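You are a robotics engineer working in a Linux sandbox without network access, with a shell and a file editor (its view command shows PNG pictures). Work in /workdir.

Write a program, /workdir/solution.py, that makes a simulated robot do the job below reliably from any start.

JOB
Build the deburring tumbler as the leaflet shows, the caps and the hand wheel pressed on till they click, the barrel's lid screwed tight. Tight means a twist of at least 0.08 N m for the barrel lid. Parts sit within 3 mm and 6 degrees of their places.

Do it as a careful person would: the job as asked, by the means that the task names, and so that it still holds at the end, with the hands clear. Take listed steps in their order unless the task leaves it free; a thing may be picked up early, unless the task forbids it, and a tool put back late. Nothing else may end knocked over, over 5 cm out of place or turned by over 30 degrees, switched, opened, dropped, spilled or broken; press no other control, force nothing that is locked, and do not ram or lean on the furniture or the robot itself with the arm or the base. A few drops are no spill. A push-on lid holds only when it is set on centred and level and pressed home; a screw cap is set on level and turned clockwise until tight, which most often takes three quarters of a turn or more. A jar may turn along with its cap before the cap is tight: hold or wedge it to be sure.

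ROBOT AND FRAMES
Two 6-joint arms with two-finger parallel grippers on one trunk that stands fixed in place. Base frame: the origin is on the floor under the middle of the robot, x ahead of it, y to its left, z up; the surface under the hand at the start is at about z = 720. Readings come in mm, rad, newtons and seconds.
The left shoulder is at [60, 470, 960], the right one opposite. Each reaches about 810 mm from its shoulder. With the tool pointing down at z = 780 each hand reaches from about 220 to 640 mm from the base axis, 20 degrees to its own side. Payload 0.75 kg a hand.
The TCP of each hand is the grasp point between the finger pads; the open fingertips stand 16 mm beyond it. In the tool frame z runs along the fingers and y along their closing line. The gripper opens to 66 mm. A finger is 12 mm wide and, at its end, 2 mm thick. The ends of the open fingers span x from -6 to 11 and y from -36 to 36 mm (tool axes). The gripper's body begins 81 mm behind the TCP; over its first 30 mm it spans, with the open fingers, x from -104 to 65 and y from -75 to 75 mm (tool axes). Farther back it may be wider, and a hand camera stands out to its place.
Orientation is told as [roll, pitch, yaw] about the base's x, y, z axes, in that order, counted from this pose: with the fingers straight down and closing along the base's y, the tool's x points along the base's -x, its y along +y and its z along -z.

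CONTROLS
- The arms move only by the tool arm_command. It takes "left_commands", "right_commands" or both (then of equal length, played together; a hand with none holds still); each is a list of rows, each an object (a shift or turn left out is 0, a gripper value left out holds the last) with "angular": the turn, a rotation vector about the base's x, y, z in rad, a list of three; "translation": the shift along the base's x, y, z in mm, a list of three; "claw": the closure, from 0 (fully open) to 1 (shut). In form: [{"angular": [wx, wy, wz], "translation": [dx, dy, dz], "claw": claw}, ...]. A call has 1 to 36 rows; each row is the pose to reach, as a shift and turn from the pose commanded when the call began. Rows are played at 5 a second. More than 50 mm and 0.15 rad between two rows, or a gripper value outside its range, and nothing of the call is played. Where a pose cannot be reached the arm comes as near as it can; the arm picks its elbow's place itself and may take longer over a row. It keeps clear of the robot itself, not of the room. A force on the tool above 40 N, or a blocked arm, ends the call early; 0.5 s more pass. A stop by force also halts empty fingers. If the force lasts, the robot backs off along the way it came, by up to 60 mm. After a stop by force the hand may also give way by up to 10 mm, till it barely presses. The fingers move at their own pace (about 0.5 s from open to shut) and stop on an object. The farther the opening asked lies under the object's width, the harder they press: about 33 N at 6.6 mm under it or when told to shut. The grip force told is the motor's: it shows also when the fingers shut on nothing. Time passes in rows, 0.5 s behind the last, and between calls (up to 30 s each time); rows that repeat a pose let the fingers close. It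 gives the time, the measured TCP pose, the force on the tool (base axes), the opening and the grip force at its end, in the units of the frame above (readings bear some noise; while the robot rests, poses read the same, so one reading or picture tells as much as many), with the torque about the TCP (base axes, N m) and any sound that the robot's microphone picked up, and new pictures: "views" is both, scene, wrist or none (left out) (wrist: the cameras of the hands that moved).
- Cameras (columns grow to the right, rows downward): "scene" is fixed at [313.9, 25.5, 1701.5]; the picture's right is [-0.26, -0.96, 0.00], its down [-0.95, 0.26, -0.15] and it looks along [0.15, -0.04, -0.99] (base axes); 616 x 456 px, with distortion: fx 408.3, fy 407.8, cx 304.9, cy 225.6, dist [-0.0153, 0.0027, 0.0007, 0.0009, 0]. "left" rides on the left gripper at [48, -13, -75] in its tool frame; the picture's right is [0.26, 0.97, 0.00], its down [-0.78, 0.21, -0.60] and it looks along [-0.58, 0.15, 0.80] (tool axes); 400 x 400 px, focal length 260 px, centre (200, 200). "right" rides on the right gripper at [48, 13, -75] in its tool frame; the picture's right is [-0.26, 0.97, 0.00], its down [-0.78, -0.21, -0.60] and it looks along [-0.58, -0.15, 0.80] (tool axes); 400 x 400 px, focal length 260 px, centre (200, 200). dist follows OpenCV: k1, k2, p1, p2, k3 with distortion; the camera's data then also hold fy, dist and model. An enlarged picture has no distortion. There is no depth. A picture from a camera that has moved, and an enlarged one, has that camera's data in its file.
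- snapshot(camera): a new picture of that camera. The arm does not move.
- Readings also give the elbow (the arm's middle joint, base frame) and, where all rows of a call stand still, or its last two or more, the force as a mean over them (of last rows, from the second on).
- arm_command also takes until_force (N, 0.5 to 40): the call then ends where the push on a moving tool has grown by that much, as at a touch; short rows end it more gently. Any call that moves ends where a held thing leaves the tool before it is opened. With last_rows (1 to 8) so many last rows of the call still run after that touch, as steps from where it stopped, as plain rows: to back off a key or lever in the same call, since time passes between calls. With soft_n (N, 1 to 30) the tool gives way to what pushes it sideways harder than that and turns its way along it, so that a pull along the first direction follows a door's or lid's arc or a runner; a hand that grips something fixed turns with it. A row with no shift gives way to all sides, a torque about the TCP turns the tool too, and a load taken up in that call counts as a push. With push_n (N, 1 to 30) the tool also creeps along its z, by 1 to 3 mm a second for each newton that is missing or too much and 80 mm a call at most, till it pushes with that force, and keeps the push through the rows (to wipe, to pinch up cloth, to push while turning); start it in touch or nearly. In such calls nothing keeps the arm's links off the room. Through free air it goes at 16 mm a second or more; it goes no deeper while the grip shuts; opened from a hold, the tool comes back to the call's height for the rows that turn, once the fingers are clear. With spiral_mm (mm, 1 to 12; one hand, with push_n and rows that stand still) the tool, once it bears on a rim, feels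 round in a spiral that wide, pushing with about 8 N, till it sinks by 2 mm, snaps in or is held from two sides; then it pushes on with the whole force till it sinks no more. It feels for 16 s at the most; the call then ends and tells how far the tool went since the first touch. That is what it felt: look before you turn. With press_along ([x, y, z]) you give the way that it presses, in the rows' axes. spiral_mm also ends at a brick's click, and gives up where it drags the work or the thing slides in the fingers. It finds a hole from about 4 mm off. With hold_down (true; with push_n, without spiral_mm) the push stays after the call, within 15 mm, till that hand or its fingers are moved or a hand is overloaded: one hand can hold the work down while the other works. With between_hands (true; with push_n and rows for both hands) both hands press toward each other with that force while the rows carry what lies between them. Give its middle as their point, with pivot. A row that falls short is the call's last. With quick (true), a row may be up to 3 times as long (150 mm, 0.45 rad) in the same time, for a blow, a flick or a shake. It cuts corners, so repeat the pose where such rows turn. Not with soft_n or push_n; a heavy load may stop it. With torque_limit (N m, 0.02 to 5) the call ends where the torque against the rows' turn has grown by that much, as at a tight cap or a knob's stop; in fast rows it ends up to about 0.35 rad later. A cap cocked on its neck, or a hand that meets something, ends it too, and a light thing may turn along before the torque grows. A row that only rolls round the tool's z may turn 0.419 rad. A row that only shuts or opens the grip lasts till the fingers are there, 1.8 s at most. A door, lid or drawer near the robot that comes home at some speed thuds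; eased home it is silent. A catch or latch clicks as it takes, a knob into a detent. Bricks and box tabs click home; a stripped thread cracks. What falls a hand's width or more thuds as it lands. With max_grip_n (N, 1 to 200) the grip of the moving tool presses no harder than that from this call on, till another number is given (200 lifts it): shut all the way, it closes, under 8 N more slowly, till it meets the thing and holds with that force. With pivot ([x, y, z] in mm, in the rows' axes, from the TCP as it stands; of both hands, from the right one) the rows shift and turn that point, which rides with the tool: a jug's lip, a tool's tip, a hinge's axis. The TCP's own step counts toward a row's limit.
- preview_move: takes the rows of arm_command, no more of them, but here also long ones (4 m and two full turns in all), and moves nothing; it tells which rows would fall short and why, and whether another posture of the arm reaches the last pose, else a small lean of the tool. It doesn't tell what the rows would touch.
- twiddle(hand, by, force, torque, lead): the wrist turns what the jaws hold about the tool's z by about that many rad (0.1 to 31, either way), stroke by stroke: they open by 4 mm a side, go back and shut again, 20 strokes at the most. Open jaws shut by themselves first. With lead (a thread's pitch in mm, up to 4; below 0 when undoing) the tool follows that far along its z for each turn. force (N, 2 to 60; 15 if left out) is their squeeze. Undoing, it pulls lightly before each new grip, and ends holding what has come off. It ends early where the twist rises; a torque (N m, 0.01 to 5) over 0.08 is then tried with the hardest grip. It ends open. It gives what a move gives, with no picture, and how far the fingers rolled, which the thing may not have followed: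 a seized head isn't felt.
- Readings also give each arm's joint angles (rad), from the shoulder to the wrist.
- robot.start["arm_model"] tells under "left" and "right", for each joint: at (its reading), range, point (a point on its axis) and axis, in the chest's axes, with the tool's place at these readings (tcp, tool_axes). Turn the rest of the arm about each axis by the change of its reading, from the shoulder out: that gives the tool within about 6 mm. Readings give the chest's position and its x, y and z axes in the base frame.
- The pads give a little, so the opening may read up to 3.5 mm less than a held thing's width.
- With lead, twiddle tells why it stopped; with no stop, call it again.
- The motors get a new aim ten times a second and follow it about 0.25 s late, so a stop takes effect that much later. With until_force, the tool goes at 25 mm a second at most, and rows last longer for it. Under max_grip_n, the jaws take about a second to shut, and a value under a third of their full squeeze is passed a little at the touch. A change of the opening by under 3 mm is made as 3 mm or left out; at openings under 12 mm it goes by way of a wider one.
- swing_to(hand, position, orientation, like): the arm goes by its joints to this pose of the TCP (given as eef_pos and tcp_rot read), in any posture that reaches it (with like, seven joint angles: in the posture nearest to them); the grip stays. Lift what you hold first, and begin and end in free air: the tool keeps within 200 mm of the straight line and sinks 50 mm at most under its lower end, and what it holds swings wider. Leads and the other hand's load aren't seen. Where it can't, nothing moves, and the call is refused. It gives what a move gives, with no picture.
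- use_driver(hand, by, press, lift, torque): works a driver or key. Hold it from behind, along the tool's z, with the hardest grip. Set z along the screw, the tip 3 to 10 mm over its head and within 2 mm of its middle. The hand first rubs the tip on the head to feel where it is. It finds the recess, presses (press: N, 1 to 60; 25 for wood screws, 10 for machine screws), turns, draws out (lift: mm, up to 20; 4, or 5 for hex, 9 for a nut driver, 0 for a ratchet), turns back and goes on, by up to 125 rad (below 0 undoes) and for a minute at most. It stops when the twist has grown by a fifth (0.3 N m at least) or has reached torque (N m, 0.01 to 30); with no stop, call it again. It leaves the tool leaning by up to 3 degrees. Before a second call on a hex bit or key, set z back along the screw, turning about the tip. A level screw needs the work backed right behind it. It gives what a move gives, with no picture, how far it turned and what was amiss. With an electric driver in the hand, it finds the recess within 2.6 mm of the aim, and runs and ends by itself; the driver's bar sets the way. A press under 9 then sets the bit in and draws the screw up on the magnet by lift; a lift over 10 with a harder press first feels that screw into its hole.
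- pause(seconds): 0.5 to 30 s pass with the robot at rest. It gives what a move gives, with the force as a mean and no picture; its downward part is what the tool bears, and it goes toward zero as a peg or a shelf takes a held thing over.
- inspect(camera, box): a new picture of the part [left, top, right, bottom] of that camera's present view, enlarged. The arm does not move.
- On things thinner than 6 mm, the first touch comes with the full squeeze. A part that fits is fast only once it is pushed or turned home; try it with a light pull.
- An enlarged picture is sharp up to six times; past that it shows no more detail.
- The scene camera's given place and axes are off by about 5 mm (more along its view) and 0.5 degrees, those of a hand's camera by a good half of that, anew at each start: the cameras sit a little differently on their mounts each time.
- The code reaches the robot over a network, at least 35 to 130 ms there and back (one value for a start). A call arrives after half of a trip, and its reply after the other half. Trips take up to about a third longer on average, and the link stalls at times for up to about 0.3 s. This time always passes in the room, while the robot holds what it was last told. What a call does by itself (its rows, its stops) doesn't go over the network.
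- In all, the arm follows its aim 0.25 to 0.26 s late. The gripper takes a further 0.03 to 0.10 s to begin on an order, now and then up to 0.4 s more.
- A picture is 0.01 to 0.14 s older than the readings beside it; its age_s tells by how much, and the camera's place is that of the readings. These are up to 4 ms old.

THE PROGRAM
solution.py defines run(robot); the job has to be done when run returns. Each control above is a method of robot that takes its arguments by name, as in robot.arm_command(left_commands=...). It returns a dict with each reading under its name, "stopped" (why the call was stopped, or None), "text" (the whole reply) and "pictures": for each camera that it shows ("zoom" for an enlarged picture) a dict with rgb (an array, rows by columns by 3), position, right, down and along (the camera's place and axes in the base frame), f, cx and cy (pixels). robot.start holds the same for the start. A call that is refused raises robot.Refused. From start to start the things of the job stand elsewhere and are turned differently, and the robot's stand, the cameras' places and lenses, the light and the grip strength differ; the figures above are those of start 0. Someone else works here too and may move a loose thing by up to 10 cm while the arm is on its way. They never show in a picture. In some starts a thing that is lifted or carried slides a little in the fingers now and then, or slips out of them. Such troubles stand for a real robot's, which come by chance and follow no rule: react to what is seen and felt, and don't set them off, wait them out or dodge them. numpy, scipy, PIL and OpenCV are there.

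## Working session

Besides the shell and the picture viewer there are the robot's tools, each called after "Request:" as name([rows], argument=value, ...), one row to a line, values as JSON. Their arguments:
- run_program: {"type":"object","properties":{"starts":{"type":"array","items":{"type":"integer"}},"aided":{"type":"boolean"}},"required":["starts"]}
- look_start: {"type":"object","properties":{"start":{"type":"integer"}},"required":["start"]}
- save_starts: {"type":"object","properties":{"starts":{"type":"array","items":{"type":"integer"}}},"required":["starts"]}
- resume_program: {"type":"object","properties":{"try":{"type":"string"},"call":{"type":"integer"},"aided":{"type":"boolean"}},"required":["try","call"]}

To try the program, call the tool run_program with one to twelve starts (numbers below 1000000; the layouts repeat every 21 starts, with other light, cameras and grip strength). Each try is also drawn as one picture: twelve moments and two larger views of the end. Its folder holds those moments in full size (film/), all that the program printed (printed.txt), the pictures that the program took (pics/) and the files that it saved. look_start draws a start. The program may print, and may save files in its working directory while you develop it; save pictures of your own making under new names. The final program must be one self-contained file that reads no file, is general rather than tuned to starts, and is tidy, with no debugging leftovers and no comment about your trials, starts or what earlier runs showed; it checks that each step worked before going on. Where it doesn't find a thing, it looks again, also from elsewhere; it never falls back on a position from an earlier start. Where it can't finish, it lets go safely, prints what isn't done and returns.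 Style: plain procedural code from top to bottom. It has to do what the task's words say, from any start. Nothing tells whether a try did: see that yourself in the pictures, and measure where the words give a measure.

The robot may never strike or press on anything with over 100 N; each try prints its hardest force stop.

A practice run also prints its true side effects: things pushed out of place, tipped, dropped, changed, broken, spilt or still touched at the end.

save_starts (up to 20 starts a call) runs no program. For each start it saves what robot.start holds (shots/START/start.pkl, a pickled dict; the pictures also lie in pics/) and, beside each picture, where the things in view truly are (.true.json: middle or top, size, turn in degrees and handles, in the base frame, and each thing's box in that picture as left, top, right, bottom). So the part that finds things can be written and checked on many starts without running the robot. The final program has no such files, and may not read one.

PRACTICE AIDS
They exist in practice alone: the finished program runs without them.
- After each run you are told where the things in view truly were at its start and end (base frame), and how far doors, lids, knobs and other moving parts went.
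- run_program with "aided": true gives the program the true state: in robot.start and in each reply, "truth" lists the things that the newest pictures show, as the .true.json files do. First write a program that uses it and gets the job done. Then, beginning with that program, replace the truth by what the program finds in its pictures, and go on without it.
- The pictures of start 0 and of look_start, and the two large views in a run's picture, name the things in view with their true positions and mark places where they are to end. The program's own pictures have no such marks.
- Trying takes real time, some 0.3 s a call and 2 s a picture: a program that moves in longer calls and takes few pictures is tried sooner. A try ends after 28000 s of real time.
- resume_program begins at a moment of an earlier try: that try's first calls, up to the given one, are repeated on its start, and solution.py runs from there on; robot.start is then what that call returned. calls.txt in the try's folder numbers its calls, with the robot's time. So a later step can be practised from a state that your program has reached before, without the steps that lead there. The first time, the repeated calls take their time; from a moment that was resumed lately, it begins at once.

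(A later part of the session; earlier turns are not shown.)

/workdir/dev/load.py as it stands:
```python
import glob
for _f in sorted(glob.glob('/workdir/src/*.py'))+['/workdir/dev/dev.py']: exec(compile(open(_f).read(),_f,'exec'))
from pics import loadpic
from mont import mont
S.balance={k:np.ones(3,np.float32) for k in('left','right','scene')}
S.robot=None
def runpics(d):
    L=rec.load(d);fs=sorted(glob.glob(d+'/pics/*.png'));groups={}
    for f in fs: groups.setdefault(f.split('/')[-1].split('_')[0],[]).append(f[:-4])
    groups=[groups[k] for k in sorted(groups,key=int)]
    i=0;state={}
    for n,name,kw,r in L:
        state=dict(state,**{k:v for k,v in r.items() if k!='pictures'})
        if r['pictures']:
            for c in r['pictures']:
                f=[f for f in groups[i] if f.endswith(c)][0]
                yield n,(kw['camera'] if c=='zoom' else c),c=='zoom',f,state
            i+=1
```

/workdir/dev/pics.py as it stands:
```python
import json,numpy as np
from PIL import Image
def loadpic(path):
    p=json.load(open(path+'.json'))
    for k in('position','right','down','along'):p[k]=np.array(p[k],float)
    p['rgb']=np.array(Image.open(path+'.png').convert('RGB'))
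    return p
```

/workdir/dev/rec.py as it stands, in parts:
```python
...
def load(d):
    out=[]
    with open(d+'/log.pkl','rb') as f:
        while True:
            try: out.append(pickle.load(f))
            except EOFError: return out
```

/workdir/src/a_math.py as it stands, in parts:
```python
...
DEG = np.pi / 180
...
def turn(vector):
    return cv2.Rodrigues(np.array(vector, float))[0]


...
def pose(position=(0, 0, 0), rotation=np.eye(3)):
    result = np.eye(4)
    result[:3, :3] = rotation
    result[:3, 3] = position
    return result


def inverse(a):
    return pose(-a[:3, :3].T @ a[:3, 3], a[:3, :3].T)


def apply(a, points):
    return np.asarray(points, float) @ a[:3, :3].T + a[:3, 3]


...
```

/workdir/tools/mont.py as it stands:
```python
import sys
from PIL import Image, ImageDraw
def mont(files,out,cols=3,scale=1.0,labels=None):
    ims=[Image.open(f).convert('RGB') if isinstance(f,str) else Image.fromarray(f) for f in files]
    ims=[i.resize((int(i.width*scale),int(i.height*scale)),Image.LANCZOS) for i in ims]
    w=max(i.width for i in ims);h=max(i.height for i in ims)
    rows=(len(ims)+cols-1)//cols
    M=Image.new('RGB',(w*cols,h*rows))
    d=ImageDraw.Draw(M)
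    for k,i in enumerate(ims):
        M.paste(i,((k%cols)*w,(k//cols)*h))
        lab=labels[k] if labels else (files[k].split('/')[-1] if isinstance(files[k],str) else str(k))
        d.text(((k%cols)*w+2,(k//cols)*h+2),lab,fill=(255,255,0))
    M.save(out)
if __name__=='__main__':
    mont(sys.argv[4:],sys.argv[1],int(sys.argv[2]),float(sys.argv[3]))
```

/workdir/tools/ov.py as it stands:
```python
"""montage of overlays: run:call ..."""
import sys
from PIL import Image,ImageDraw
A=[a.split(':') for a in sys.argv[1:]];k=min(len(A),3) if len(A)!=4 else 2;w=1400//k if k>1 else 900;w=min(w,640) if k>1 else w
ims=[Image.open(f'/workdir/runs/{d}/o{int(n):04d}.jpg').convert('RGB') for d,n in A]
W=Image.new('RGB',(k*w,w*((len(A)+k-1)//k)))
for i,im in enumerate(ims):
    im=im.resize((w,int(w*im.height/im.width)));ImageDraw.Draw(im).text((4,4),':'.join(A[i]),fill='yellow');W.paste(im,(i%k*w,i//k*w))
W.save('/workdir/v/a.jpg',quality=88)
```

Request:
run_program(starts=[285,286,287,288,289,290,291,292,293,294,295,296], aided=true)

```text
start 285: the program ran to its end; ended at 1131 s after 848 calls; force stops 0; side effects: none; picture: runs/066_start285/film.png
truly, at the start (base frame, mm): chip pan middle [456.0, 26.0, 730.0], turned -136.0 degrees; bearing block middle [639.0, 121.0, 743.0], turned -109.0 degrees; bearing block middle [520.0, 108.0, 743.0], turned -116.0 degrees; bearing block middle [569.0, -11.0, 743.0], turned -120.0 degrees; bearing block middle [602.0, -37.0, 743.0], turned -127.0 degrees; drive roller middle [554.0, -189.0, 740.0], turned 132.0 degrees; idle roller middle [596.0, -219.0, 740.0], turned 132.0 degrees; tumbler barrel middle [692.0, -47.0, 769.0], turned 76.0 degrees; bearing cap middle [275.0, -171.0, 726.0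], turned -164.0 degrees; bearing cap middle [321.0, -104.0, 726.0], turned -148.0 degrees; bearing cap middle [278.0, -244.0, 726.0], turned -167.0 degrees; bearing cap middle [335.0, -158.0, 726.0], turned -140.0 degrees; hand wheel middle [386.0, -227.0, 729.0], turned 66.0 degrees; barrel lid middle [458.0, -339.0, 727.0], turned 57.0 degrees; tumbler base middle [491.0, -110.0, 730.0], turned -135.0 degrees; roller rest middle [579.0, -200.0, 731.0], turned -138.0 degrees
truly, at the end (base frame, mm): chip pan middle [490.0, -110.0, 740.0], turned -135.0 degrees; bearing block middle [527.0, -43.0, 753.0], turned -135.0 degrees; bearing block middle [557.0, -74.0, 753.0], turned -135.0 degrees; bearing block middle [455.0, -176.0, 753.0], turned -135.0 degrees; bearing block middle [425.0, -145.0, 753.0], turned -135.0 degrees; drive roller middle [468.0, -102.0, 767.0], turned 135.0 degrees; idle roller middle [507.0, -125.0, 767.0], turned -45.0 degrees; tumbler barrel middle [494.0, -107.0, 797.0], turned -45.0 degrees; bearing cap middle [455.0, -176.0, 773.0], turned -135.0 degrees; bearing cap middle [425.0, -145.0, 773.0], turned -135.0 degrees; bearing cap middle [557.0, -74.0, 773.0], turned 45.0 degrees; bearing cap middle [527.0, -43.0, 773.0], turned -135.0 degrees; hand wheel middle [405.0, -165.0, 767.0], turned 135.0 degrees; barrel lid middle [526.0, -75.0, 797.0], turned 135.0 degrees; leaflet middle [691.0, -334.0, 853.0], turned -137.0 degrees; roller rest middle [579.0, -200.0, 731.0], turned -138.0 degrees
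Trouble: the block 4 is no longer where it was
The tumbler is built.

start 286: the program ran to its end; ended at 1087 s after 791 calls; force stops 0; side effects: none; picture: runs/066_start286/film.png
truly, at the start (base frame, mm): chip pan middle [397.0, -32.0, 730.0], turned -144.0 degrees; bearing block middle [571.0, 183.0, 743.0], turned -96.0 degrees; bearing block middle [507.0, 125.0, 743.0], turned -148.0 degrees; bearing block middle [605.0, 127.0, 743.0], turned -120.0 degrees; bearing block middle [567.0, 97.0, 743.0], turned -105.0 degrees; drive roller middle [625.0, -139.0, 740.0], turned 152.0 degrees; idle roller middle [674.0, -152.0, 740.0], turned 152.0 degrees; tumbler barrel middle [667.0, 21.0, 769.0], turned 27.0 degrees; bearing cap middle [238.0, -227.0, 726.0], turned -125.0 degrees; bearing cap middle [307.0, -66.0, 726.0], turned -136.0 degrees; bearing cap middle [272.0, -124.0, 726.0], turned -153.0 degrees; bearing cap middle [342.0, -110.0, 726.0], turned -162.0 degrees; hand wheel middle [352.0, -267.0, 729.0], turned 38.0 degrees; barrel lid middle [473.0, -331.0, 727.0], turned 66.0 degrees; tumbler base middle [491.0, -110.0, 730.0], turned -135.0 degrees
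truly, at the end (base frame, mm): chip pan middle [491.0, -108.0, 740.0], turned -135.0 degrees; bearing block middle [527.0, -44.0, 753.0], turned -135.0 degrees; bearing block middle [557.0, -74.0, 753.0], turned -135.0 degrees; bearing block middle [425.0, -146.0, 753.0], turned -135.0 degrees; bearing block middle [456.0, -176.0, 753.0], turned -135.0 degrees; drive roller middle [469.0, -102.0, 767.0], turned 135.0 degrees; idle roller middle [507.0, -125.0, 767.0], turned -45.0 degrees; tumbler barrel middle [496.0, -106.0, 797.0], turned 135.0 degrees; bearing cap middle [557.0, -74.0, 773.0], turned 45.0 degrees; bearing cap middle [425.0, -145.0, 773.0], turned -135.0 degrees; bearing cap middle [456.0, -176.0, 773.0], turned 45.0 degrees; bearing cap middle [527.0, -44.0, 773.0], turned -135.0 degrees; hand wheel middle [406.0, -165.0, 767.0], turned 135.0 degrees; barrel lid middle [527.0, -74.0, 797.0], turned 135.0 degrees; leaflet middle [710.0, -328.0, 853.0], turned -135.0 degrees; tumbler base middle [491.0, -110.0, 730.0], turned -135.0 degrees
The tumbler is built.

start 287: the program ran to its end; ended at 1055 s after 788 calls; force stops 0; side effects: none; picture: runs/066_start287/film.png
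truly, at the start (base frame, mm): chip pan middle [439.0, 1.0, 730.0], turned -129.0 degrees; bearing block middle [672.0, 88.0, 743.0], turned -160.0 degrees; bearing block middle [484.0, 90.0, 743.0], turned -134.0 degrees; bearing block middle [573.0, 155.0, 743.0], turned -111.0 degrees; bearing block middle [559.0, 90.0, 743.0], turned -162.0 degrees; drive roller middle [538.0, -209.0, 740.0], turned 141.0 degrees; idle roller middle [584.0, -232.0, 740.0], turned 141.0 degrees; tumbler barrel middle [622.0, -43.0, 769.0], turned 39.0 degrees; bearing cap middle [236.0, -149.0, 726.0], turned -137.0 degrees; bearing cap middle [321.0, -87.0, 726.0], turned -105.0 degrees; bearing cap middle [320.0, -194.0, 726.0], turned -144.0 degrees; bearing cap middle [372.0, -167.0, 726.0], turned -158.0 degrees; hand wheel middle [377.0, -254.0, 729.0], turned 35.0 degrees; barrel lid middle [439.0, -348.0, 727.0], turned 54.0 degrees; tumbler base middle [491.0, -110.0, 730.0], turned -135.0 degrees; roller rest middle [564.0, -216.0, 731.0], turned -129.0 degrees
truly, at the end (base frame, mm): chip pan middle [491.0, -109.0, 740.0], turned -135.0 degrees; bearing block middle [558.0, -74.0, 753.0], turned -135.0 degrees; bearing block middle [527.0, -44.0, 753.0], turned -135.0 degrees; bearing block middle [456.0, -175.0, 753.0], turned -135.0 degrees; bearing block middle [425.0, -146.0, 753.0], turned -135.0 degrees; drive roller middle [469.0, -102.0, 767.0], turned 135.0 degrees; idle roller middle [507.0, -125.0, 767.0], turned -45.0 degrees; tumbler barrel middle [495.0, -106.0, 797.0], turned -45.0 degrees; bearing cap middle [425.0, -146.0, 773.0], turned 45.0 degrees; bearing cap middle [456.0, -175.0, 773.0], turned -135.0 degrees; bearing cap middle [527.0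, -44.0, 773.0], turned -135.0 degrees; bearing cap middle [558.0, -74.0, 773.0], turned -135.0 degrees; hand wheel middle [406.0, -165.0, 767.0], turned 135.0 degrees; barrel lid middle [527.0, -74.0, 797.0], turned 135.0 degrees; roller rest middle [564.0, -216.0, 731.0], turned -129.0 degrees; leaflet middle [696.0, -328.0, 853.0], turned -133.0 degrees
Trouble: the block 2 has slid in the fingers
The tumbler is built.

start 288: the program ran to its end; ended at 1077 s after 822 calls; force stops 0; side effects: none; picture: runs/066_start288/film.png
truly, at the start (base frame, mm): chip pan middle [448.0, 50.0, 730.0], turned -133.0 degrees; bearing block middle [658.0, 114.0, 743.0], turned -159.0 degrees; bearing block middle [516.0, 139.0, 743.0], turned -152.0 degrees; bearing block middle [555.0, 107.0, 743.0], turned -126.0 degrees; bearing block middle [619.0, 1.0, 743.0], turned -169.0 degrees; drive roller middle [620.0, -142.0, 740.0], turned 150.0 degrees; idle roller middle [668.0, -158.0, 740.0], turned 150.0 degrees; tumbler barrel middle [677.0, 37.0, 769.0], turned 36.0 degrees; bearing cap middle [263.0, -153.0, 726.0], turned -122.0 degrees; bearing cap middle [297.0, -108.0, 726.0], turned -104.0 degrees; bearing cap middle [284.0, -255.0, 726.0], turned -166.0 degrees; bearing cap middle [388.0, -74.0, 726.0], turned -145.0 degrees; hand wheel middle [383.0, -236.0, 729.0], turned 75.0 degrees; barrel lid middle [539.0, -292.0, 727.0], turned 20.0 degrees; tumbler base middle [491.0, -110.0, 730.0], turned -135.0 degrees; leaflet middle [710.0, -328.0, 853.0], turned -135.0 degrees
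truly, at the end (base frame, mm): chip pan middle [490.0, -110.0, 740.0], turned -135.0 degrees; bearing block middle [425.0, -145.0, 753.0], turned -135.0 degrees; bearing block middle [527.0, -44.0, 753.0], turned -135.0 degrees; bearing block middle [455.0, -176.0, 753.0], turned -135.0 degrees; bearing block middle [557.0, -74.0, 753.0], turned -135.0 degrees; drive roller middle [469.0, -102.0, 767.0], turned 135.0 degrees; idle roller middle [507.0, -125.0, 767.0], turned 135.0 degrees; tumbler barrel middle [495.0, -106.0, 797.0], turned 135.0 degrees; bearing cap middle [455.0, -176.0, 773.0], turned -135.0 degrees; bearing cap middle [425.0, -145.0, 773.0], turned -135.0 degrees; bearing cap middle [557.0, -74.0, 773.0], turned 45.0 degrees; bearing cap middle [527.0, -44.0, 773.0], turned -135.0 degrees; hand wheel middle [405.0, -165.0, 767.0], turned 135.0 degrees; barrel lid middle [527.0, -74.0, 797.0], turned 135.0 degrees; leaflet middle [710.0, -328.0, 853.0], turned -135.0 degrees; tumbler base middle [491.0, -110.0, 730.0], turned -135.0 degrees
Trouble: the cap 2 is not between the fingers
The tumbler is built.

start 289: the program ran to its end; ended at 981 s after 747 calls; force stops 0; side effects: none; picture: runs/066_start289/film.png
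truly, at the start (base frame, mm): chip pan middle [357.0, -49.0, 730.0], turned -131.0 degrees; bearing block middle [478.0, 65.0, 743.0], turned -102.0 degrees; bearing block middle [530.0, 81.0, 743.0], turned -106.0 degrees; bearing block middle [499.0, 129.0, 743.0], turned -141.0 degrees; bearing block middle [520.0, 33.0, 743.0], turned -128.0 degrees; drive roller middle [534.0, -203.0, 740.0], turned 131.0 degrees; idle roller middle [575.0, -234.0, 740.0], turned 131.0 degrees; tumbler barrel middle [604.0, -3.0, 769.0], turned 53.0 degrees; bearing cap middle [259.0, -235.0, 726.0], turned -139.0 degrees; bearing cap middle [280.0, -142.0, 726.0], turned -147.0 degrees; bearing cap middle [324.0, -195.0, 726.0], turned -128.0 degrees; bearing cap middle [379.0, -173.0, 726.0], turned -160.0 degrees; hand wheel middle [376.0, -258.0, 729.0], turned 25.0 degrees; barrel lid middle [452.0, -305.0, 727.0], turned 30.0 degrees; leaflet middle [691.0, -339.0, 853.0], turned -135.0 degrees; roller rest middle [558.0, -214.0, 731.0], turned -139.0 degrees
truly, at the end (base frame, mm): chip pan middle [491.0, -108.0, 740.0], turned -135.0 degrees; bearing block middle [527.0, -44.0, 753.0], turned -135.0 degrees; bearing block middle [455.0, -176.0, 753.0], turned -135.0 degrees; bearing block middle [557.0, -74.0, 753.0], turned -135.0 degrees; bearing block middle [425.0, -146.0, 753.0], turned -135.0 degrees; drive roller middle [469.0, -102.0, 767.0], turned 135.0 degrees; idle roller middle [506.0, -125.0, 767.0], turned -45.0 degrees; tumbler barrel middle [495.0, -106.0, 797.0], turned 135.0 degrees; bearing cap middle [455.0, -176.0, 773.0], turned -135.0 degrees; bearing cap middle [425.0, -146.0, 773.0], turned -135.0 degrees; bearing cap middle [527.0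, -44.0, 773.0], turned -135.0 degrees; bearing cap middle [557.0, -74.0, 773.0], turned -135.0 degrees; hand wheel middle [406.0, -166.0, 767.0], turned 135.0 degrees; barrel lid middle [527.0, -75.0, 797.0], turned 135.0 degrees; roller rest middle [559.0, -215.0, 731.0], turned -139.0 degrees; leaflet middle [691.0, -339.0, 853.0], turned -135.0 degrees
The tumbler is built.

start 290: the program ran to its end; ended at 1241 s after 919 calls; force stops 0; side effects: none; picture: runs/066_start290/film.png
truly, at the start (base frame, mm): chip pan middle [438.0, 22.0, 730.0], turned -114.0 degrees; bearing block middle [586.0, 151.0, 743.0], turned -158.0 degrees; bearing block middle [486.0, 101.0, 743.0], turned -138.0 degrees; bearing block middle [526.0, 114.0, 743.0], turned -104.0 degrees; bearing block middle [583.0, 73.0, 743.0], turned -141.0 degrees; drive roller middle [597.0, -151.0, 740.0], turned 128.0 degrees; idle roller middle [637.0, -183.0, 740.0], turned 128.0 degrees; tumbler barrel middle [636.0, 11.0, 769.0], turned 45.0 degrees; bearing cap middle [228.0, -154.0, 726.0], turned -116.0 degrees; bearing cap middle [318.0, -100.0, 726.0], turned -130.0 degrees; bearing cap middle [326.0, -245.0, 726.0], turned -143.0 degrees; bearing cap middle [303.0, -154.0, 726.0], turned 180.0 degrees; hand wheel middle [498.0, -258.0, 729.0], turned 27.0 degrees; barrel lid middle [466.0, -349.0, 727.0], turned 23.0 degrees; tumbler base middle [491.0, -110.0, 730.0], turned -135.0 degrees; roller rest middle [621.0, -163.0, 731.0], turned -142.0 degrees
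truly, at the end (base frame, mm): chip pan middle [490.0, -110.0, 740.0], turned -135.0 degrees; bearing block middle [557.0, -74.0, 753.0], turned -135.0 degrees; bearing block middle [528.0, -44.0, 753.0], turned -135.0 degrees; bearing block middle [425.0, -145.0, 753.0], turned -134.0 degrees; drive roller middle [469.0, -102.0, 767.0], turned 135.0 degrees; idle roller middle [507.0, -124.0, 767.0], turned -45.0 degrees; tumbler barrel middle [496.0, -105.0, 797.0], turned 135.0 degrees; bearing cap middle [425.0, -145.0, 773.0], turned 46.0 degrees; bearing cap middle [557.0, -74.0, 773.0], turned -135.0 degrees; bearing cap middle [528.0, -44.0, 773.0], turned -135.0 degrees; hand wheel middle [406.0, -165.0, 767.0], turned 135.0 degrees; barrel lid middle [528.0, -73.0, 797.0], turned 135.0 degrees; leaflet middle [715.0, -311.0, 853.0], turned -134.0 degrees; tumbler base middle [491.0, -110.0, 730.0], turned -135.0 degrees
Trouble: the pan is not where it was
The tumbler is built.

start 291: the program ran to its end; ended at 1049 s after 765 calls; force stops 0; side effects: none; picture: runs/066_start291/film.png
truly, at the start (base frame, mm): chip pan middle [407.0, -1.0, 730.0], turned -132.0 degrees; bearing block middle [530.0, 148.0, 743.0], turned -132.0 degrees; bearing block middle [589.0, -32.0, 743.0], turned -138.0 degrees; bearing block middle [539.0, 89.0, 743.0], turned -132.0 degrees; bearing block middle [583.0, 59.0, 743.0], turned -100.0 degrees; drive roller middle [537.0, -222.0, 740.0], turned 121.0 degrees; idle roller middle [573.0, -259.0, 740.0], turned 121.0 degrees; tumbler barrel middle [646.0, 35.0, 769.0], turned 49.0 degrees; bearing cap middle [256.0, -142.0, 726.0], turned -159.0 degrees; bearing cap middle [324.0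, -65.0, 726.0], turned -102.0 degrees; bearing cap middle [303.0, -174.0, 726.0], turned -138.0 degrees; bearing cap middle [318.0, -126.0, 726.0], turned -133.0 degrees; hand wheel middle [413.0, -221.0, 729.0], turned 29.0 degrees; barrel lid middle [356.0, -248.0, 727.0], turned 50.0 degrees; tumbler base middle [491.0, -110.0, 730.0], turned -135.0 degrees; roller rest middle [559.0, -237.0, 731.0], turned -149.0 degrees
truly, at the end (base frame, mm): chip pan middle [491.0, -109.0, 740.0], turned -135.0 degrees; bearing block middle [557.0, -74.0, 753.0], turned -135.0 degrees; bearing block middle [425.0, -145.0, 753.0], turned -135.0 degrees; bearing block middle [455.0, -176.0, 753.0], turned -135.0 degrees; bearing block middle [527.0, -43.0, 753.0], turned -135.0 degrees; drive roller middle [468.0, -102.0, 767.0], turned 135.0 degrees; idle roller middle [507.0, -124.0, 767.0], turned 135.0 degrees; tumbler barrel middle [495.0, -106.0, 797.0], turned 135.0 degrees; bearing cap middle [455.0, -176.0, 773.0], turned 45.0 degrees; bearing cap middle [425.0, -145.0, 773.0], turned -135.0 degrees; bearing cap middle [557.0, -74.0, 773.0], turned 45.0 degrees; bearing cap middle [527.0, -43.0, 773.0], turned 45.0 degrees; hand wheel middle [405.0, -165.0, 767.0], turned 135.0 degrees; barrel lid middle [527.0, -74.0, 797.0], turned 135.0 degrees; roller rest middle [560.0, -237.0, 731.0], turned -149.0 degrees; leaflet middle [710.0, -328.0, 853.0], turned -135.0 degrees
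Trouble: the cap 3 is not where it was
Trouble: the left arm did not get there: stopped in row 5 (left hand): the held thing left the tool; the commanded pose is now the measured one
The barrel was not put back: it has slipped out of the fingers
The tumbler is built.

start 292: the program ran to its end; ended at 1003 s after 742 calls; force stops 0; side effects: none; picture: runs/066_start292/film.png
truly, at the start (base frame, mm): chip pan middle [387.0, -37.0, 730.0], turned -126.0 degrees; bearing block middle [570.0, 142.0, 743.0], turned -109.0 degrees; bearing block middle [621.0, 43.0, 743.0], turned -113.0 degrees; bearing block middle [526.0, 19.0, 743.0], turned -115.0 degrees; bearing block middle [464.0, 44.0, 743.0], turned -141.0 degrees; drive roller middle [537.0, -221.0, 740.0], turned 136.0 degrees; idle roller middle [581.0, -248.0, 740.0], turned 136.0 degrees; tumbler barrel middle [650.0, -119.0, 769.0], turned 59.0 degrees; bearing cap middle [264.0, -249.0, 726.0], turned -147.0 degrees; bearing cap middle [313.0, -125.0, 726.0], turned -119.0 degrees; bearing cap middle [303.0, -205.0, 726.0], turned -146.0 degrees; bearing cap middle [345.0, -174.0, 726.0], turned -145.0 degrees; hand wheel middle [396.0, -208.0, 729.0], turned 43.0 degrees; barrel lid middle [381.0, -295.0, 727.0], turned 42.0 degrees; tumbler base middle [491.0, -110.0, 730.0], turned -135.0 degrees; buckle prong middle [672.0, 205.0, 726.0], turned -122.0 degrees
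truly, at the end (base frame, mm): chip pan middle [492.0, -108.0, 740.0], turned -135.0 degrees; bearing block middle [527.0, -44.0, 753.0], turned -135.0 degrees; bearing block middle [425.0, -146.0, 753.0], turned -135.0 degrees; bearing block middle [455.0, -176.0, 753.0], turned -135.0 degrees; bearing block middle [557.0, -74.0, 753.0], turned -135.0 degrees; drive roller middle [468.0, -103.0, 767.0], turned 135.0 degrees; idle roller middle [506.0, -125.0, 767.0], turned -45.0 degrees; tumbler barrel middle [495.0, -105.0, 797.0], turned -45.0 degrees; bearing cap middle [527.0, -44.0, 773.0], turned 45.0 degrees; bearing cap middle [425.0, -146.0, 773.0], turned -135.0 degrees; bearing cap middle [455.0, -176.0, 773.0], turned -135.0 degrees; bearing cap middle [557.0, -74.0, 773.0], turned -135.0 degrees; hand wheel middle [405.0, -166.0, 767.0], turned -45.0 degrees; barrel lid middle [527.0, -74.0, 797.0], turned 135.0 degrees; roller rest middle [564.0, -230.0, 731.0], turned -134.0 degrees; tumbler base middle [491.0, -110.0, 730.0], turned -135.0 degrees
Trouble: the cap 2 is not where it was
The tumbler is built.

start 293: the program ran to its end; ended at 1038 s after 784 calls; force stops 0; side effects: none; picture: runs/066_start293/film.png
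truly, at the start (base frame, mm): chip pan middle [402.0, 3.0, 730.0], turned -133.0 degrees; bearing block middle [603.0, 25.0, 743.0], turned -144.0 degrees; bearing block middle [561.0, 128.0, 743.0], turned -144.0 degrees; bearing block middle [524.0, 111.0, 743.0], turned -132.0 degrees; bearing block middle [549.0, 40.0, 743.0], turned -145.0 degrees; drive roller middle [583.0, -188.0, 740.0], turned 143.0 degrees; idle roller middle [629.0, -210.0, 740.0], turned 143.0 degrees; tumbler barrel middle [717.0, -89.0, 769.0], turned 20.0 degrees; bearing cap middle [250.0, -208.0, 726.0], turned -165.0 degrees; bearing cap middle [351.0, -85.0, 726.0], turned -137.0 degrees; bearing cap middle [280.0, -147.0, 726.0], turned -127.0 degrees; bearing cap middle [348.0, -228.0, 726.0], turned -138.0 degrees; hand wheel middle [421.0, -219.0, 729.0], turned 54.0 degrees; barrel lid middle [364.0, -288.0, 727.0], turned 80.0 degrees; leaflet middle [675.0, -361.0, 853.0], turned -135.0 degrees; tumbler base middle [491.0, -110.0, 730.0], turned -135.0 degrees
truly, at the end (base frame, mm): chip pan middle [491.0, -108.0, 740.0], turned -135.0 degrees; drive roller middle [468.0, -102.0, 767.0], turned 135.0 degrees; idle roller middle [507.0, -125.0, 767.0], turned -45.0 degrees; tumbler barrel middle [495.0, -106.0, 797.0], turned 135.0 degrees; bearing cap middle [527.0, -44.0, 773.0], turned 45.0 degrees; bearing cap middle [456.0, -176.0, 773.0], turned -135.0 degrees; bearing cap middle [425.0, -146.0, 773.0], turned -135.0 degrees; bearing cap middle [557.0, -74.0, 773.0], turned -135.0 degrees; hand wheel middle [405.0, -165.0, 767.0], turned 135.0 degrees; barrel lid middle [530.0, -71.0, 797.0], turned 135.0 degrees; leaflet middle [675.0, -361.0, 853.0],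 turned -135.0 degrees; tumbler base middle [491.0, -110.0, 730.0], turned -135.0 degrees; roller rest middle [609.0, -195.0, 731.0], turned -127.0 degrees
Trouble: the barrel is not in line with the lid
Trouble: the lid is not between the fingers
Trouble: the lid is not between the fingers
Trouble: no grip takes the lid to its place
Trouble: no grip takes the lid to its place
Trouble: no grip takes the lid to its place
Not done: lid

start 294: the program ran to its end; ended at 1126 s after 785 calls; force stops 0; side effects: none; picture: runs/066_start294/film.png
truly, at the start (base frame, mm): chip pan middle [379.0, -64.0, 730.0], turned -126.0 degrees; bearing block middle [683.0, 98.0, 743.0], turned -109.0 degrees; bearing block middle [523.0, 125.0, 743.0], turned -179.0 degrees; bearing block middle [619.0, 89.0, 743.0], turned -125.0 degrees; bearing block middle [457.0, 10.0, 743.0], turned -121.0 degrees; drive roller middle [603.0, -161.0, 740.0], turned 140.0 degrees; idle roller middle [649.0, -185.0, 740.0], turned 140.0 degrees; tumbler barrel middle [656.0, -2.0, 769.0], turned 37.0 degrees; bearing cap middle [267.0, -239.0, 726.0], turned -147.0 degrees; bearing cap middle [300.0, -119.0, 726.0], turned -108.0 degrees; bearing cap middle [317.0, -218.0, 726.0], turned -96.0 degrees; bearing cap middle [376.0, -181.0, 726.0], turned -143.0 degrees; hand wheel middle [364.0, -267.0, 729.0], turned 16.0 degrees; barrel lid middle [534.0, -290.0, 727.0], turned 32.0 degrees; leaflet middle [710.0, -328.0, 853.0], turned -135.0 degrees; tumbler base middle [491.0, -110.0, 730.0], turned -135.0 degrees
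truly, at the end (base frame, mm): chip pan middle [491.0, -109.0, 740.0], turned -135.0 degrees; bearing block middle [527.0, -44.0, 753.0], turned -135.0 degrees; bearing block middle [558.0, -74.0, 753.0], turned -135.0 degrees; bearing block middle [425.0, -146.0, 753.0], turned -135.0 degrees; bearing block middle [456.0, -176.0, 753.0], turned -135.0 degrees; drive roller middle [468.0, -103.0, 767.0], turned 135.0 degrees; idle roller middle [506.0, -125.0, 767.0], turned -45.0 degrees; tumbler barrel middle [494.0, -106.0, 797.0], turned 135.0 degrees; bearing cap middle [456.0, -176.0, 773.0], turned 45.0 degrees; bearing cap middle [425.0, -146.0, 773.0], turned -135.0 degrees; bearing cap middle [527.0, -44.0, 773.0], turned 45.0 degrees; bearing cap middle [558.0, -74.0, 773.0], turned -135.0 degrees; hand wheel middle [404.0, -166.0, 767.0], turned 135.0 degrees; barrel lid middle [526.0, -75.0, 797.0], turned 135.0 degrees; leaflet middle [710.0, -328.0, 853.0], turned -135.0 degrees; tumbler base middle [491.0, -110.0, 730.0], turned -135.0 degrees
The tumbler is built.

start 295: the program ran to its end; ended at 1129 s after 787 calls; force stops 0; side effects: none; picture: runs/066_start295/film.png
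truly, at the start (base frame, mm): chip pan middle [417.0, -24.0, 730.0], turned -139.0 degrees; bearing block middle [493.0, 60.0, 743.0], turned -160.0 degrees; bearing block middle [559.0, 113.0, 743.0], turned -155.0 degrees; bearing block middle [637.0, 132.0, 743.0], turned -101.0 degrees; bearing block middle [538.0, 42.0, 743.0], turned -110.0 degrees; drive roller middle [602.0, -129.0, 740.0], turned 135.0 degrees; idle roller middle [645.0, -157.0, 740.0], turned 135.0 degrees; tumbler barrel middle [628.0, 3.0, 769.0], turned 65.0 degrees; bearing cap middle [288.0, -267.0, 726.0], turned -162.0 degrees; bearing cap middle [324.0, -89.0, 726.0], turned -145.0 degrees; bearing cap middle [239.0, -138.0, 726.0], turned -129.0 degrees; bearing cap middle [331.0, -206.0, 726.0], turned -167.0 degrees; hand wheel middle [390.0, -230.0, 729.0], turned 65.0 degrees; barrel lid middle [475.0, -296.0, 727.0], turned 62.0 degrees; tumbler base middle [491.0, -110.0, 730.0], turned -135.0 degrees; leaflet middle [669.0, -332.0, 853.0], turned -137.0 degrees
truly, at the end (base frame, mm): chip pan middle [491.0, -111.0, 740.0], turned -135.0 degrees; bearing block middle [557.0, -74.0, 753.0], turned -135.0 degrees; bearing block middle [527.0, -44.0, 753.0], turned -135.0 degrees; bearing block middle [425.0, -146.0, 753.0], turned -135.0 degrees; bearing block middle [456.0, -176.0, 753.0], turned -135.0 degrees; drive roller middle [468.0, -103.0, 767.0], turned 135.0 degrees; idle roller middle [507.0, -125.0, 767.0], turned -45.0 degrees; tumbler barrel middle [495.0, -107.0, 797.0], turned -45.0 degrees; bearing cap middle [557.0, -74.0, 773.0], turned 45.0 degrees; bearing cap middle [456.0, -176.0, 773.0], turned -135.0 degrees; bearing cap middle [425.0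, -146.0, 773.0], turned 45.0 degrees; bearing cap middle [527.0, -44.0, 773.0], turned -135.0 degrees; hand wheel middle [404.0, -166.0, 767.0], turned 135.0 degrees; barrel lid middle [526.0, -75.0, 797.0], turned 135.0 degrees; leaflet middle [669.0, -332.0, 853.0], turned -137.0 degrees; tumbler base middle [491.0, -110.0, 730.0], turned -135.0 degrees
Trouble: the cap 2 is not where it was
The tumbler is built.

start 296: the program ran to its end; ended at 1187 s after 839 calls; force stops 0; side effects: none; picture: runs/066_start296/film.png
truly, at the start (base frame, mm): chip pan middle [447.0, 34.0, 730.0], turned -132.0 degrees; bearing block middle [553.0, 174.0, 743.0], turned -95.0 degrees; bearing block middle [511.0, 107.0, 743.0], turned -152.0 degrees; bearing block middle [602.0, 86.0, 743.0], turned -123.0 degrees; bearing block middle [557.0, 53.0, 743.0], turned -154.0 degrees; drive roller middle [624.0, -113.0, 740.0], turned 134.0 degrees; idle roller middle [667.0, -142.0, 740.0], turned 134.0 degrees; tumbler barrel middle [611.0, -21.0, 769.0], turned 23.0 degrees; bearing cap middle [249.0, -185.0, 726.0], turned -130.0 degrees; bearing cap middle [268.0, -125.0, 726.0], turned -130.0 degrees; bearing cap middle [352.0, -59.0, 726.0], turned -165.0 degrees; bearing cap middle [305.0, -105.0, 726.0], turned -134.0 degrees; hand wheel middle [350.0, -253.0, 729.0], turned 40.0 degrees; barrel lid middle [439.0, -277.0, 727.0], turned 7.0 degrees; tumbler base middle [491.0, -110.0, 730.0], turned -135.0 degrees; buckle prong middle [672.0, 205.0, 726.0], turned -122.0 degrees
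truly, at the end (base frame, mm): chip pan middle [491.0, -110.0, 740.0], turned -135.0 degrees; bearing block middle [558.0, -74.0, 753.0], turned -135.0 degrees; bearing block middle [527.0, -44.0, 753.0], turned -135.0 degrees; bearing block middle [425.0, -146.0, 753.0], turned -135.0 degrees; bearing block middle [456.0, -176.0, 753.0], turned -135.0 degrees; drive roller middle [468.0, -102.0, 767.0], turned 135.0 degrees; idle roller middle [507.0, -124.0, 767.0], turned 135.0 degrees; tumbler barrel middle [494.0, -106.0, 797.0], turned 135.0 degrees; bearing cap middle [558.0, -74.0, 773.0], turned -135.0 degrees; bearing cap middle [425.0, -146.0, 773.0], turned 45.0 degrees; bearing cap middle [527.0, -44.0, 773.0], turned -135.0 degrees; bearing cap middle [456.0, -176.0, 773.0], turned -135.0 degrees; hand wheel middle [405.0, -165.0, 767.0], turned 135.0 degrees; barrel lid middle [526.0, -75.0, 797.0], turned 135.0 degrees; leaflet middle [710.0, -328.0, 853.0], turned -135.0 degrees; tumbler base middle [491.0, -110.0, 730.0], turned -135.0 degrees
Trouble: the lid is no longer where it was
The tumbler is built.
```

```bash
cd /workdir && n=$(grep -n "checkpoint 13lid" runs/066_start293/dev.txt | head -1 | cut -d: -f1); tail -n +$n runs/066_start293/dev.txt | grep -v "obs scene\|in place\|\] track \|fingers [01]" | cut -c1-175 | awk 'NR>8' | head -110
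```

```text
[629]   obs right 259 lid 0.68 [-0.01 -0.59 -0.26 -0.01 -0.    0.  ] sd [1.12 1.12 0.71 0.26 0.26 0.34]
[629] ==== take lid left False 33 3.4 [  -0.54 -137.97    0.03    0.01    0.      9.23]
[632]   obs left 259 lid 0.97 [-0.63  1.64  1.29 -0.08 -0.02  0.  ] sd [1.38 1.44 1.12 0.29 0.31 0.38]
[637]   obs left 259 lid 0.51 [-0.   -0.15  0.02  0.01 -0.    0.01] sd [0.9  1.03 0.53 0.27 0.3  0.37]
[640]   obs left 259 lid 0.87 [-0.21  0.38 -0.17  0.37  0.21 -0.  ] sd [0.62 0.87 0.5  0.66 0.54 0.41]
[640] hold lid True [ 1.41  0.04 -0.39 -0.01  0.58  0.03]
[642]   obs left 259 lid 0.81 [ 0.12 -0.13 -0.16 -0.21  0.2  -0.26] sd [0.56 0.3  0.63 0.78 0.77 0.93]
[642] hold lid True [ 1.34  0.02 -0.16 -0.    0.96  0.01]
[644]   obs left 259 base 0.95 [ 0.07 -0.6   0.68 -0.08  0.1   0.3 ] sd [1.12 1.04 0.91 0.28 0.3  0.34]
[644]   obs left 259 lid 0.81 [-0.12 -0.01  0.08 -0.16  0.16 -0.2 ] sd [0.6  0.31 0.69 0.88 0.89 1.05]
[644] hold lid True [ 1.46  0.03 -0.23 -0.    1.27  0.  ]
[645] hover [-20.48  -2.26   0.89]
[647]   obs right 259 base 0.72 [ 0.15 -0.26 -0.1  -0.08  0.02 -0.01] sd [0.99 0.99 0.72 0.26 0.26 0.3 ]
[647]   obs right 259 barrel 0.91 [-0.21 -0.16  0.46 -0.33  0.34  0.06] sd [0.63 0.66 0.78 1.36 1.37 0.32]
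[647] barrel [-1.96  0.18  0.9 ] [-1.96  0.1   0.26] TRUE tumbler barrel [-7.8  0.7 77. ] yaw -45.0 tilt 90 base [491.0, -110.0, 730.0] -135.0
[651]   obs right 259 base 0.95 [-0.15  0.27  0.08  0.04  0.01  0.  ] sd [0.57 0.59 0.5  0.21 0.22 0.2 ]
[651]   obs right 259 barrel 0.75 [ 0.46  0.06 -0.03  0.06 -0.06  0.2 ] sd [0.94 0.93 0.69 1.56 1.59 1.03]
[651] grip [-2.11  0.49  0.85]
[652] guide [-0.8  0.   1.7] (0, 0, 0) -> [-1.01  0.51  0.68] [-13.57   1.2   -3.9 ]
[654] held [-1.11  0.68  0.79] TRUE tumbler barrel [-7.1  1.4 78. ] yaw -44.0 tilt 90 base [491.0, -110.0, 730.0] -135.0
[656]   obs left 259 barrel 0.82 [ 0.41  0.94 -0.24 -0.12  0.04 -0.13] sd [0.63 0.68 0.86 1.57 1.59 0.33]
[656]   obs left 259 lid 0.58 [ 0.14  0.05 -0.11  0.26 -0.26  0.31] sd [0.63 0.31 0.73 0.92 0.92 1.09]
[656] mouth [-57.11   0.51  78.79]
[657] guide [-5.   -2.47  2.47] (0, 0, 0) -> [-3.92 -2.28  1.67] [-0.61 17.68 -7.69]
[660] poise [-5.   -2.83  1.98]
[661] guide [ 3.   -2.47  2.47] [1. 0. 0.] -> [ 1.93 -1.17  3.57] [-2.52  4.11 -0.7 ]
[662] guide [ 3.    1.06 -1.06] [ 2.    2.12 -2.12] -> [ 3.55  0.89 -0.08] [ -1.84 -13.22   6.4 ]
[663] guide [ 7.    0.35 -0.35] [3. 0. 0.] -> [8.24 0.78 0.58] [-2.69 -1.4   2.3 ]
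[664] guide [7. 0. 0.] [3. 0. 0.] -> [ 7.79 -1.12  0.62] [-2.77 -1.61 -4.  ]
[667]   obs left 259 base 0.98 [ 0.46 -0.    0.35 -0.01 -0.    0.16] sd [0.94 0.9  0.83 0.27 0.29 0.29]
[667]   obs left 259 barrel 0.92 [-1.44  0.33 -0.69  0.01 -0.04 -0.94] sd [2.31 2.19 2.03 0.98 0.96 1.18]
[667] height 90.83132528266756 [-1.93 -1.77  0.83]
[670] held [-1.    0.25  1.19] TRUE tumbler barrel [-6.4  0.7 78. ] yaw -30.0 tilt 90 base [491.0, -110.0, 730.0] -135.0
[673] twist 0.06298449693143783
[674] twist 0.07115875048158686
[675] twist 0.09245359977165431
[677]   obs left 259 base 0.99 [-0.18  0.15  0.09  0.02  0.02 -0.02] sd [0.53 0.5  0.72 0.26 0.27 0.2 ]
[677]   obs left 259 barrel 0.19 [ 0.  0.  0. -0.  0.  0.] sd [1.23 1.02 1.6  0.86 0.84 0.93]
[677] TROUBLE the barrel is not in line with the lid
[687] survey [('lid', '[-48.86  -0.49  80.69  35.63 -84.42 -35.52]')]
[687] checkpoint 13lid_687
[689]   obs left 259 lid 0.85 [-0.69  0.66 -0.88  0.02  0.04  0.03] sd [1.32 1.31 1.3  1.04 1.04 1.04]
[699]   obs left 259 lid 0.9 [-0.59 -0.68 -1.39 -0.07  0.04 -0.16] sd [0.87 0.83 0.98 0.95 0.96 1.05]
[705]   obs left 259 lid 0.83 [-0.11 -0.35 -0.01 -0.05  0.05 -0.08] sd [0.58 0.4  0.67 0.93 0.94 0.86]
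[706] TROUBLE the lid is not between the fingers
[713] survey [('lid', '[-48.07  -0.79  79.52  35.12 -85.16 -35.27]')]
[713] checkpoint 13lid_713
[715]   obs left 259 lid 0.87 [-0.22  0.15 -0.21 -0.01  0.03  0.15] sd [1.31 1.3  1.29 1.04 1.04 1.04]
[725]   obs left 259 lid 0.84 [-0.43 -0.42 -0.81 -0.07  0.05 -0.13] sd [0.87 0.82 0.96 0.95 0.96 1.02]
[731]   obs left 259 lid 0.91 [ 0.06 -0.25 -0.1  -0.05  0.06 -0.06] sd [0.58 0.41 0.67 0.9  0.91 0.81]
[732] TROUBLE the lid is not between the fingers
[743]   obs right 259 base 0.59 [ 0.09 -0.25  0.36  0.   -0.08  0.  ] sd [0.85 1.06 0.94 0.26 0.26 0.29]
[746]   obs left 259 base 0.73 [ 0.15 -0.47  0.68  0.03 -0.16 -0.14] sd [0.87 1.13 1.08 0.27 0.27 0.3 ]
[751]   obs left 259 base 0.71 [ 0.27  0.19 -0.17 -0.01  0.01  0.13] sd [0.99 0.81 0.96 0.27 0.27 0.3 ]
[752] tracked lid 1.09 [-356.01  -17.69   16.49  -77.99  -63.18  -78.02] TRUE bearing block [-72.1 -21.2  33. ] yaw -135.0 tilt 1 base [491.0, -110.0, 730.0] -135.0
[752] survey [('lid', '[-356.01  -17.69   16.49  -77.99  -63.18  -78.02]')]
[752] checkpoint 13lid_752
[752] TROUBLE no grip takes the lid to its place
[761]   obs left 259 base None [-0. -0.  0.  0. -0. -0.] sd [2.12 1.46 2.31 0.27 0.28 0.3 ]
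[766]   obs left 259 base None [-0. -0.  0. -0. -0. -0.] sd [1.75 1.29 1.92 0.27 0.28 0.3 ]
[767] tracked lid 1.02 [-352.86   -5.02   16.49   60.08  -74.72   60.04] TRUE bearing block [-72.1 -21.2  33. ] yaw -135.0 tilt 1 base [491.0, -110.0, 730.0] -135.0
[767] survey [('lid', '[-352.86   -5.02   16.49   60.08  -74.72   60.04]')]
[767] checkpoint 13lid_767
[767] TROUBLE no grip takes the lid to its place
[776]   obs left 259 base None [-0.  0.  0. -0.  0. -0.] sd [2.13 1.47 2.32 0.27 0.28 0.3 ]
[781]   obs left 259 base None [-0. -0.  0. -0. -0. -0.] sd [1.76 1.28 1.93 0.27 0.28 0.3 ]
[782] tracked lid 1.01 [-352.87   -4.7    16.5    60.34  -74.58   60.31] TRUE bearing block [-72.1 -21.2  33. ] yaw -135.0 tilt 1 base [491.0, -110.0, 730.0] -135.0
[782] survey [('lid', '[-352.87   -4.7    16.5    60.34  -74.58   60.31]')]
[782] checkpoint 13lid_782
[782] TROUBLE no grip takes the lid to its place
[784] END 109.88245543
```

```bash
cd /workdir && cat > /tmp/t4.py <<'EOF'
exec(open('/workdir/dev/load.py').read())
B=pose([491,-110,720],turn(Z*-135*DEG))
for n,name,kw,q in rec.load('runs/066_start293'):
    if 664<=n<=706:
        tr={x['name']:x for x in q.get('truth') or []}
        o=[(apply(inverse(B),np.array(tr[k]['centre'],float)).round(1).tolist(),tr[k]['yaw'],tr[k].get('tilt')) for k in('tumbler barrel','barrel lid') if k in tr]
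        print(n,name[:4],'L' if 'left_commands' in kw else '','R' if 'right_commands' in kw else '',q.get('left_grip_width'),q.get('right_grip_width'),q.get('left_contact_force'),o,(q.get('stopped') or '')[:28],'OOR' if 'out of reach' in q.get('text','') else '')
EOF
python3 /tmp/t4.py 2>&1 | cut -c1-170; python3 tools/ov.py 066_start293:667 066_start293:677 066_start293:699 066_start293:705 2>&1 | tail -2
```

```text
664 arm_ L  31.9 54.9 [0.8, 3.1, -4.0] [([-7.1, 0.0, 78.0], -45.0, 90), ([-58.0, 0.0, 78.0], 128.0, 95)]  
665 arm_ L  31.9 54.9 [1.3, -0.9, -0.5] [([-7.1, 0.0, 78.0], -45.0, 90), ([-58.0, 0.0, 78.0], 128.0, 95)]  
666 arm_  R 31.9 63.9 [7.4, -7.1, -2.3] [([-7.1, -1.4, 78.0], -56.0, 91), ([-58.0, 0.0, 78.0], 128.0, 95)]  
667 snap   None None None [([-7.1, -1.4, 78.0], -56.0, 91), ([-58.0, 0.0, 78.0], 128.0, 95)]  
668 arm_ L  31.9 63.9 [14.5, -10.4, -7.7] [([-7.1, 0.0, 77.0], -58.0, 90), ([-57.3, 0.7, 77.0], 129.0, 95)]  
669 arm_ L  31.9 63.9 [7.9, -6.7, -6.8] [([-7.1, 0.0, 77.0], -55.0, 90), ([-57.3, 0.7, 77.0], 129.0, 95)]  
670 arm_ L  31.9 63.9 [15.0, -12.0, -8.3] [([-6.4, 0.7, 78.0], -30.0, 90), ([-57.3, 0.7, 79.0], 129.0, 94)]  
671 arm_  R 31.9 63.9 [13.7, -11.2, -6.9] [([-7.1, 0.0, 79.0], -32.0, 89), ([-56.6, 1.4, 79.0], 129.0, 95)]  
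672 arm_  R 31.9 55.2 [13.6, -10.9, -7.5] [([-5.7, 0.0, 79.0], -27.0, 89), ([-55.9, 0.7, 80.0], 129.0, 95)]  
673 arm_  R 31.9 55.2 [11.3, -9.2, -5.8] [([-6.4, 0.7, 79.0], 130.0, 89), ([-57.3, 0.7, 80.0], 129.0, 94)]  
674 arm_  R 31.9 55.2 [9.8, -9.0, -7.7] [([-7.1, 0.0, 79.0], 132.0, 89), ([-57.3, 0.7, 81.0], 129.0, 94)]  
675 arm_  R 31.9 55.2 [10.0, -7.4, -6.8] [([-7.1, 0.0, 79.0], 132.0, 88), ([-57.3, 0.7, 81.0], 129.0, 94)]  
676 arm_  R 31.9 64.2 [8.7, -7.4, -5.6] [([-6.4, -0.7, 80.0], 131.0, 89), ([-57.3, 0.7, 81.0], 129.0, 94)]  
677 snap   None None None [([-6.4, -0.7, 80.0], 131.0, 89), ([-57.3, 0.7, 81.0], 129.0, 94)]  
678 arm_ L  31.9 64.2 [8.9, -8.3, -3.3] [([-6.4, -0.7, 79.0], 132.0, 89), ([-57.3, 0.7, 80.0], 129.0, 94)]  
679 arm_ L  41.9 64.2 [3.1, -2.9, -2.6] [([-7.1, 0.0, 77.0], 135.0, 90), ([-56.6, 0.0, 77.0], 135.0, 90)]  
680 arm_ L  41.9 64.2 [12.0, -9.3, -6.3] [([-7.1, 0.0, 77.0], 135.0, 90), ([-56.6, 0.0, 77.0], 135.0, 90)]  
681 arm_ L  41.9 64.2 [8.6, -0.9, -0.7] [([-7.1, 0.0, 77.0], 135.0, 90), ([-56.6, 0.0, 77.0], 135.0, 90)]  
682 arm_  R 41.9 64.2 [7.9, -0.9, 0.7] [([-7.1, 0.0, 77.0], 135.0, 90), ([-56.6, 0.0, 77.0], 135.0, 90)]  
683 arm_  R 41.9 64.2 [6.4, -1.3, 0.0] [([-7.1, 0.0, 77.0], 135.0, 90), ([-56.6, 0.0, 77.0], 135.0, 90)]  
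684 arm_  R 41.9 64.2 [5.9, -1.4, 0.9] [([-7.1, 0.0, 77.0], 135.0, 90), ([-56.6, 0.0, 77.0], 135.0, 90)]  
685 insp   None None None [([-7.1, 0.0, 77.0], 135.0, 90), ([-56.6, 0.0, 77.0], 135.0, 90)]  
686 insp   None None None [([-7.1, 0.0, 77.0], 135.0, 90), ([-56.6, 0.0, 77.0], 135.0, 90)]  
687 insp   None None None [([-7.1, 0.0, 77.0], 135.0, 90), ([-56.6, 0.0, 77.0], 135.0, 90)]  
688 arm_ L  65.7 64.2 [-7.7, 7.9, 3.3] [([-7.1, 0.0, 77.0], 135.0, 90), ([-56.6, 0.0, 77.0], 135.0, 90)]  
689 snap   None None None [([-7.1, 0.0, 77.0], 135.0, 90), ([-56.6, 0.0, 77.0], 135.0, 90)]  
690 insp   None None None [([-7.1, 0.0, 77.0], 135.0, 90), ([-56.6, 0.0, 77.0], 135.0, 90)]  
691 arm_ L  46.8 64.2 [-8.6, 7.9, 4.2] [([-7.1, 0.0, 77.0], 135.0, 90), ([-56.6, 0.0, 77.0], 135.0, 90)]  
692 arm_ L  46.8 64.2 [-10.4, 8.7, 2.5] [([-7.1, 0.0, 77.0], 135.0, 90), ([-56.6, 0.0, 77.0], 135.0, 90)]  
693 arm_ L  46.5 64.2 [-11.0, 9.7, 4.9] [([-7.1, 0.0, 77.0], 135.0, 90), ([-56.6, 0.0, 77.0], 135.0, 90)]  
694 arm_ L  46.5 64.2 [-10.0, 8.3, 5.3] [([-7.1, 0.0, 77.0], 135.0, 90), ([-56.6, 0.0, 77.0], 135.0, 90)]  
695 arm_ L  46.8 64.2 [-2.6, 2.2, 4.3] [([-7.1, 0.0, 77.0], 135.0, 90), ([-56.6, 0.0, 77.0], 135.0, 90)]  
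696 arm_ L  46.8 64.2 [0.4, -1.1, 0.8] [([-7.1, 0.0, 77.0], 135.0, 90), ([-56.6, 0.0, 77.0], 135.0, 90)]  
697 arm_ L  46.5 64.2 [-3.6, 3.8, 5.6] [([-7.1, 0.0, 77.0], 135.0, 90), ([-56.6, 0.0, 77.0], 135.0, 90)]  
698 arm_ L  46.5 64.2 [-2.1, 1.6, 1.5] [([-7.1, 0.0, 77.0], 135.0, 90), ([-56.6, 0.0, 77.0], 135.0, 90)]  
699 snap   None None None [([-7.1, 0.0, 77.0], 135.0, 90), ([-56.6, 0.0, 77.0], 135.0, 90)]  
700 arm_ L  46.5 64.2 [-10.2, 9.7, 6.1] [([-7.1, 0.0, 77.0], 135.0, 90), ([-56.6, 0.0, 77.0], 135.0, 90)]  
701 arm_ L  46.5 64.2 [-0.9, 1.4, 6.3] [([-7.1, 0.0, 77.0], 135.0, 90), ([-56.6, 0.0, 77.0], 135.0, 90)]  
702 arm_ L  46.2 64.2 [-9.3, 7.2, 7.3] [([-7.1, 0.0, 77.0], 135.0, 90), ([-56.6, 0.0, 77.0], 135.0, 90)]  
703 arm_ L  46.2 64.2 [11.4, -9.5, -0.8] [([-6.4, 0.7, 77.0], 135.0, 90), ([-55.9, 0.7, 77.0], 135.0, 90)]  
704 arm_ L  46.5 64.2 [4.9, -2.6, 0.4] [([-6.4, 0.7, 77.0], 135.0, 90), ([-55.9, 0.7, 77.0], 135.0, 90)]  
705 snap   None None None [([-6.4, 0.7, 77.0], 135.0, 90), ([-55.9, 0.7, 77.0], 135.0, 90)]  
706 arm_ L  46.8 64.2 [12.2, -11.2, -5.4] [([-7.1, 0.0, 77.0], 135.0, 90), ([-55.9, 0.7, 77.0], 135.0, 90)]  
```

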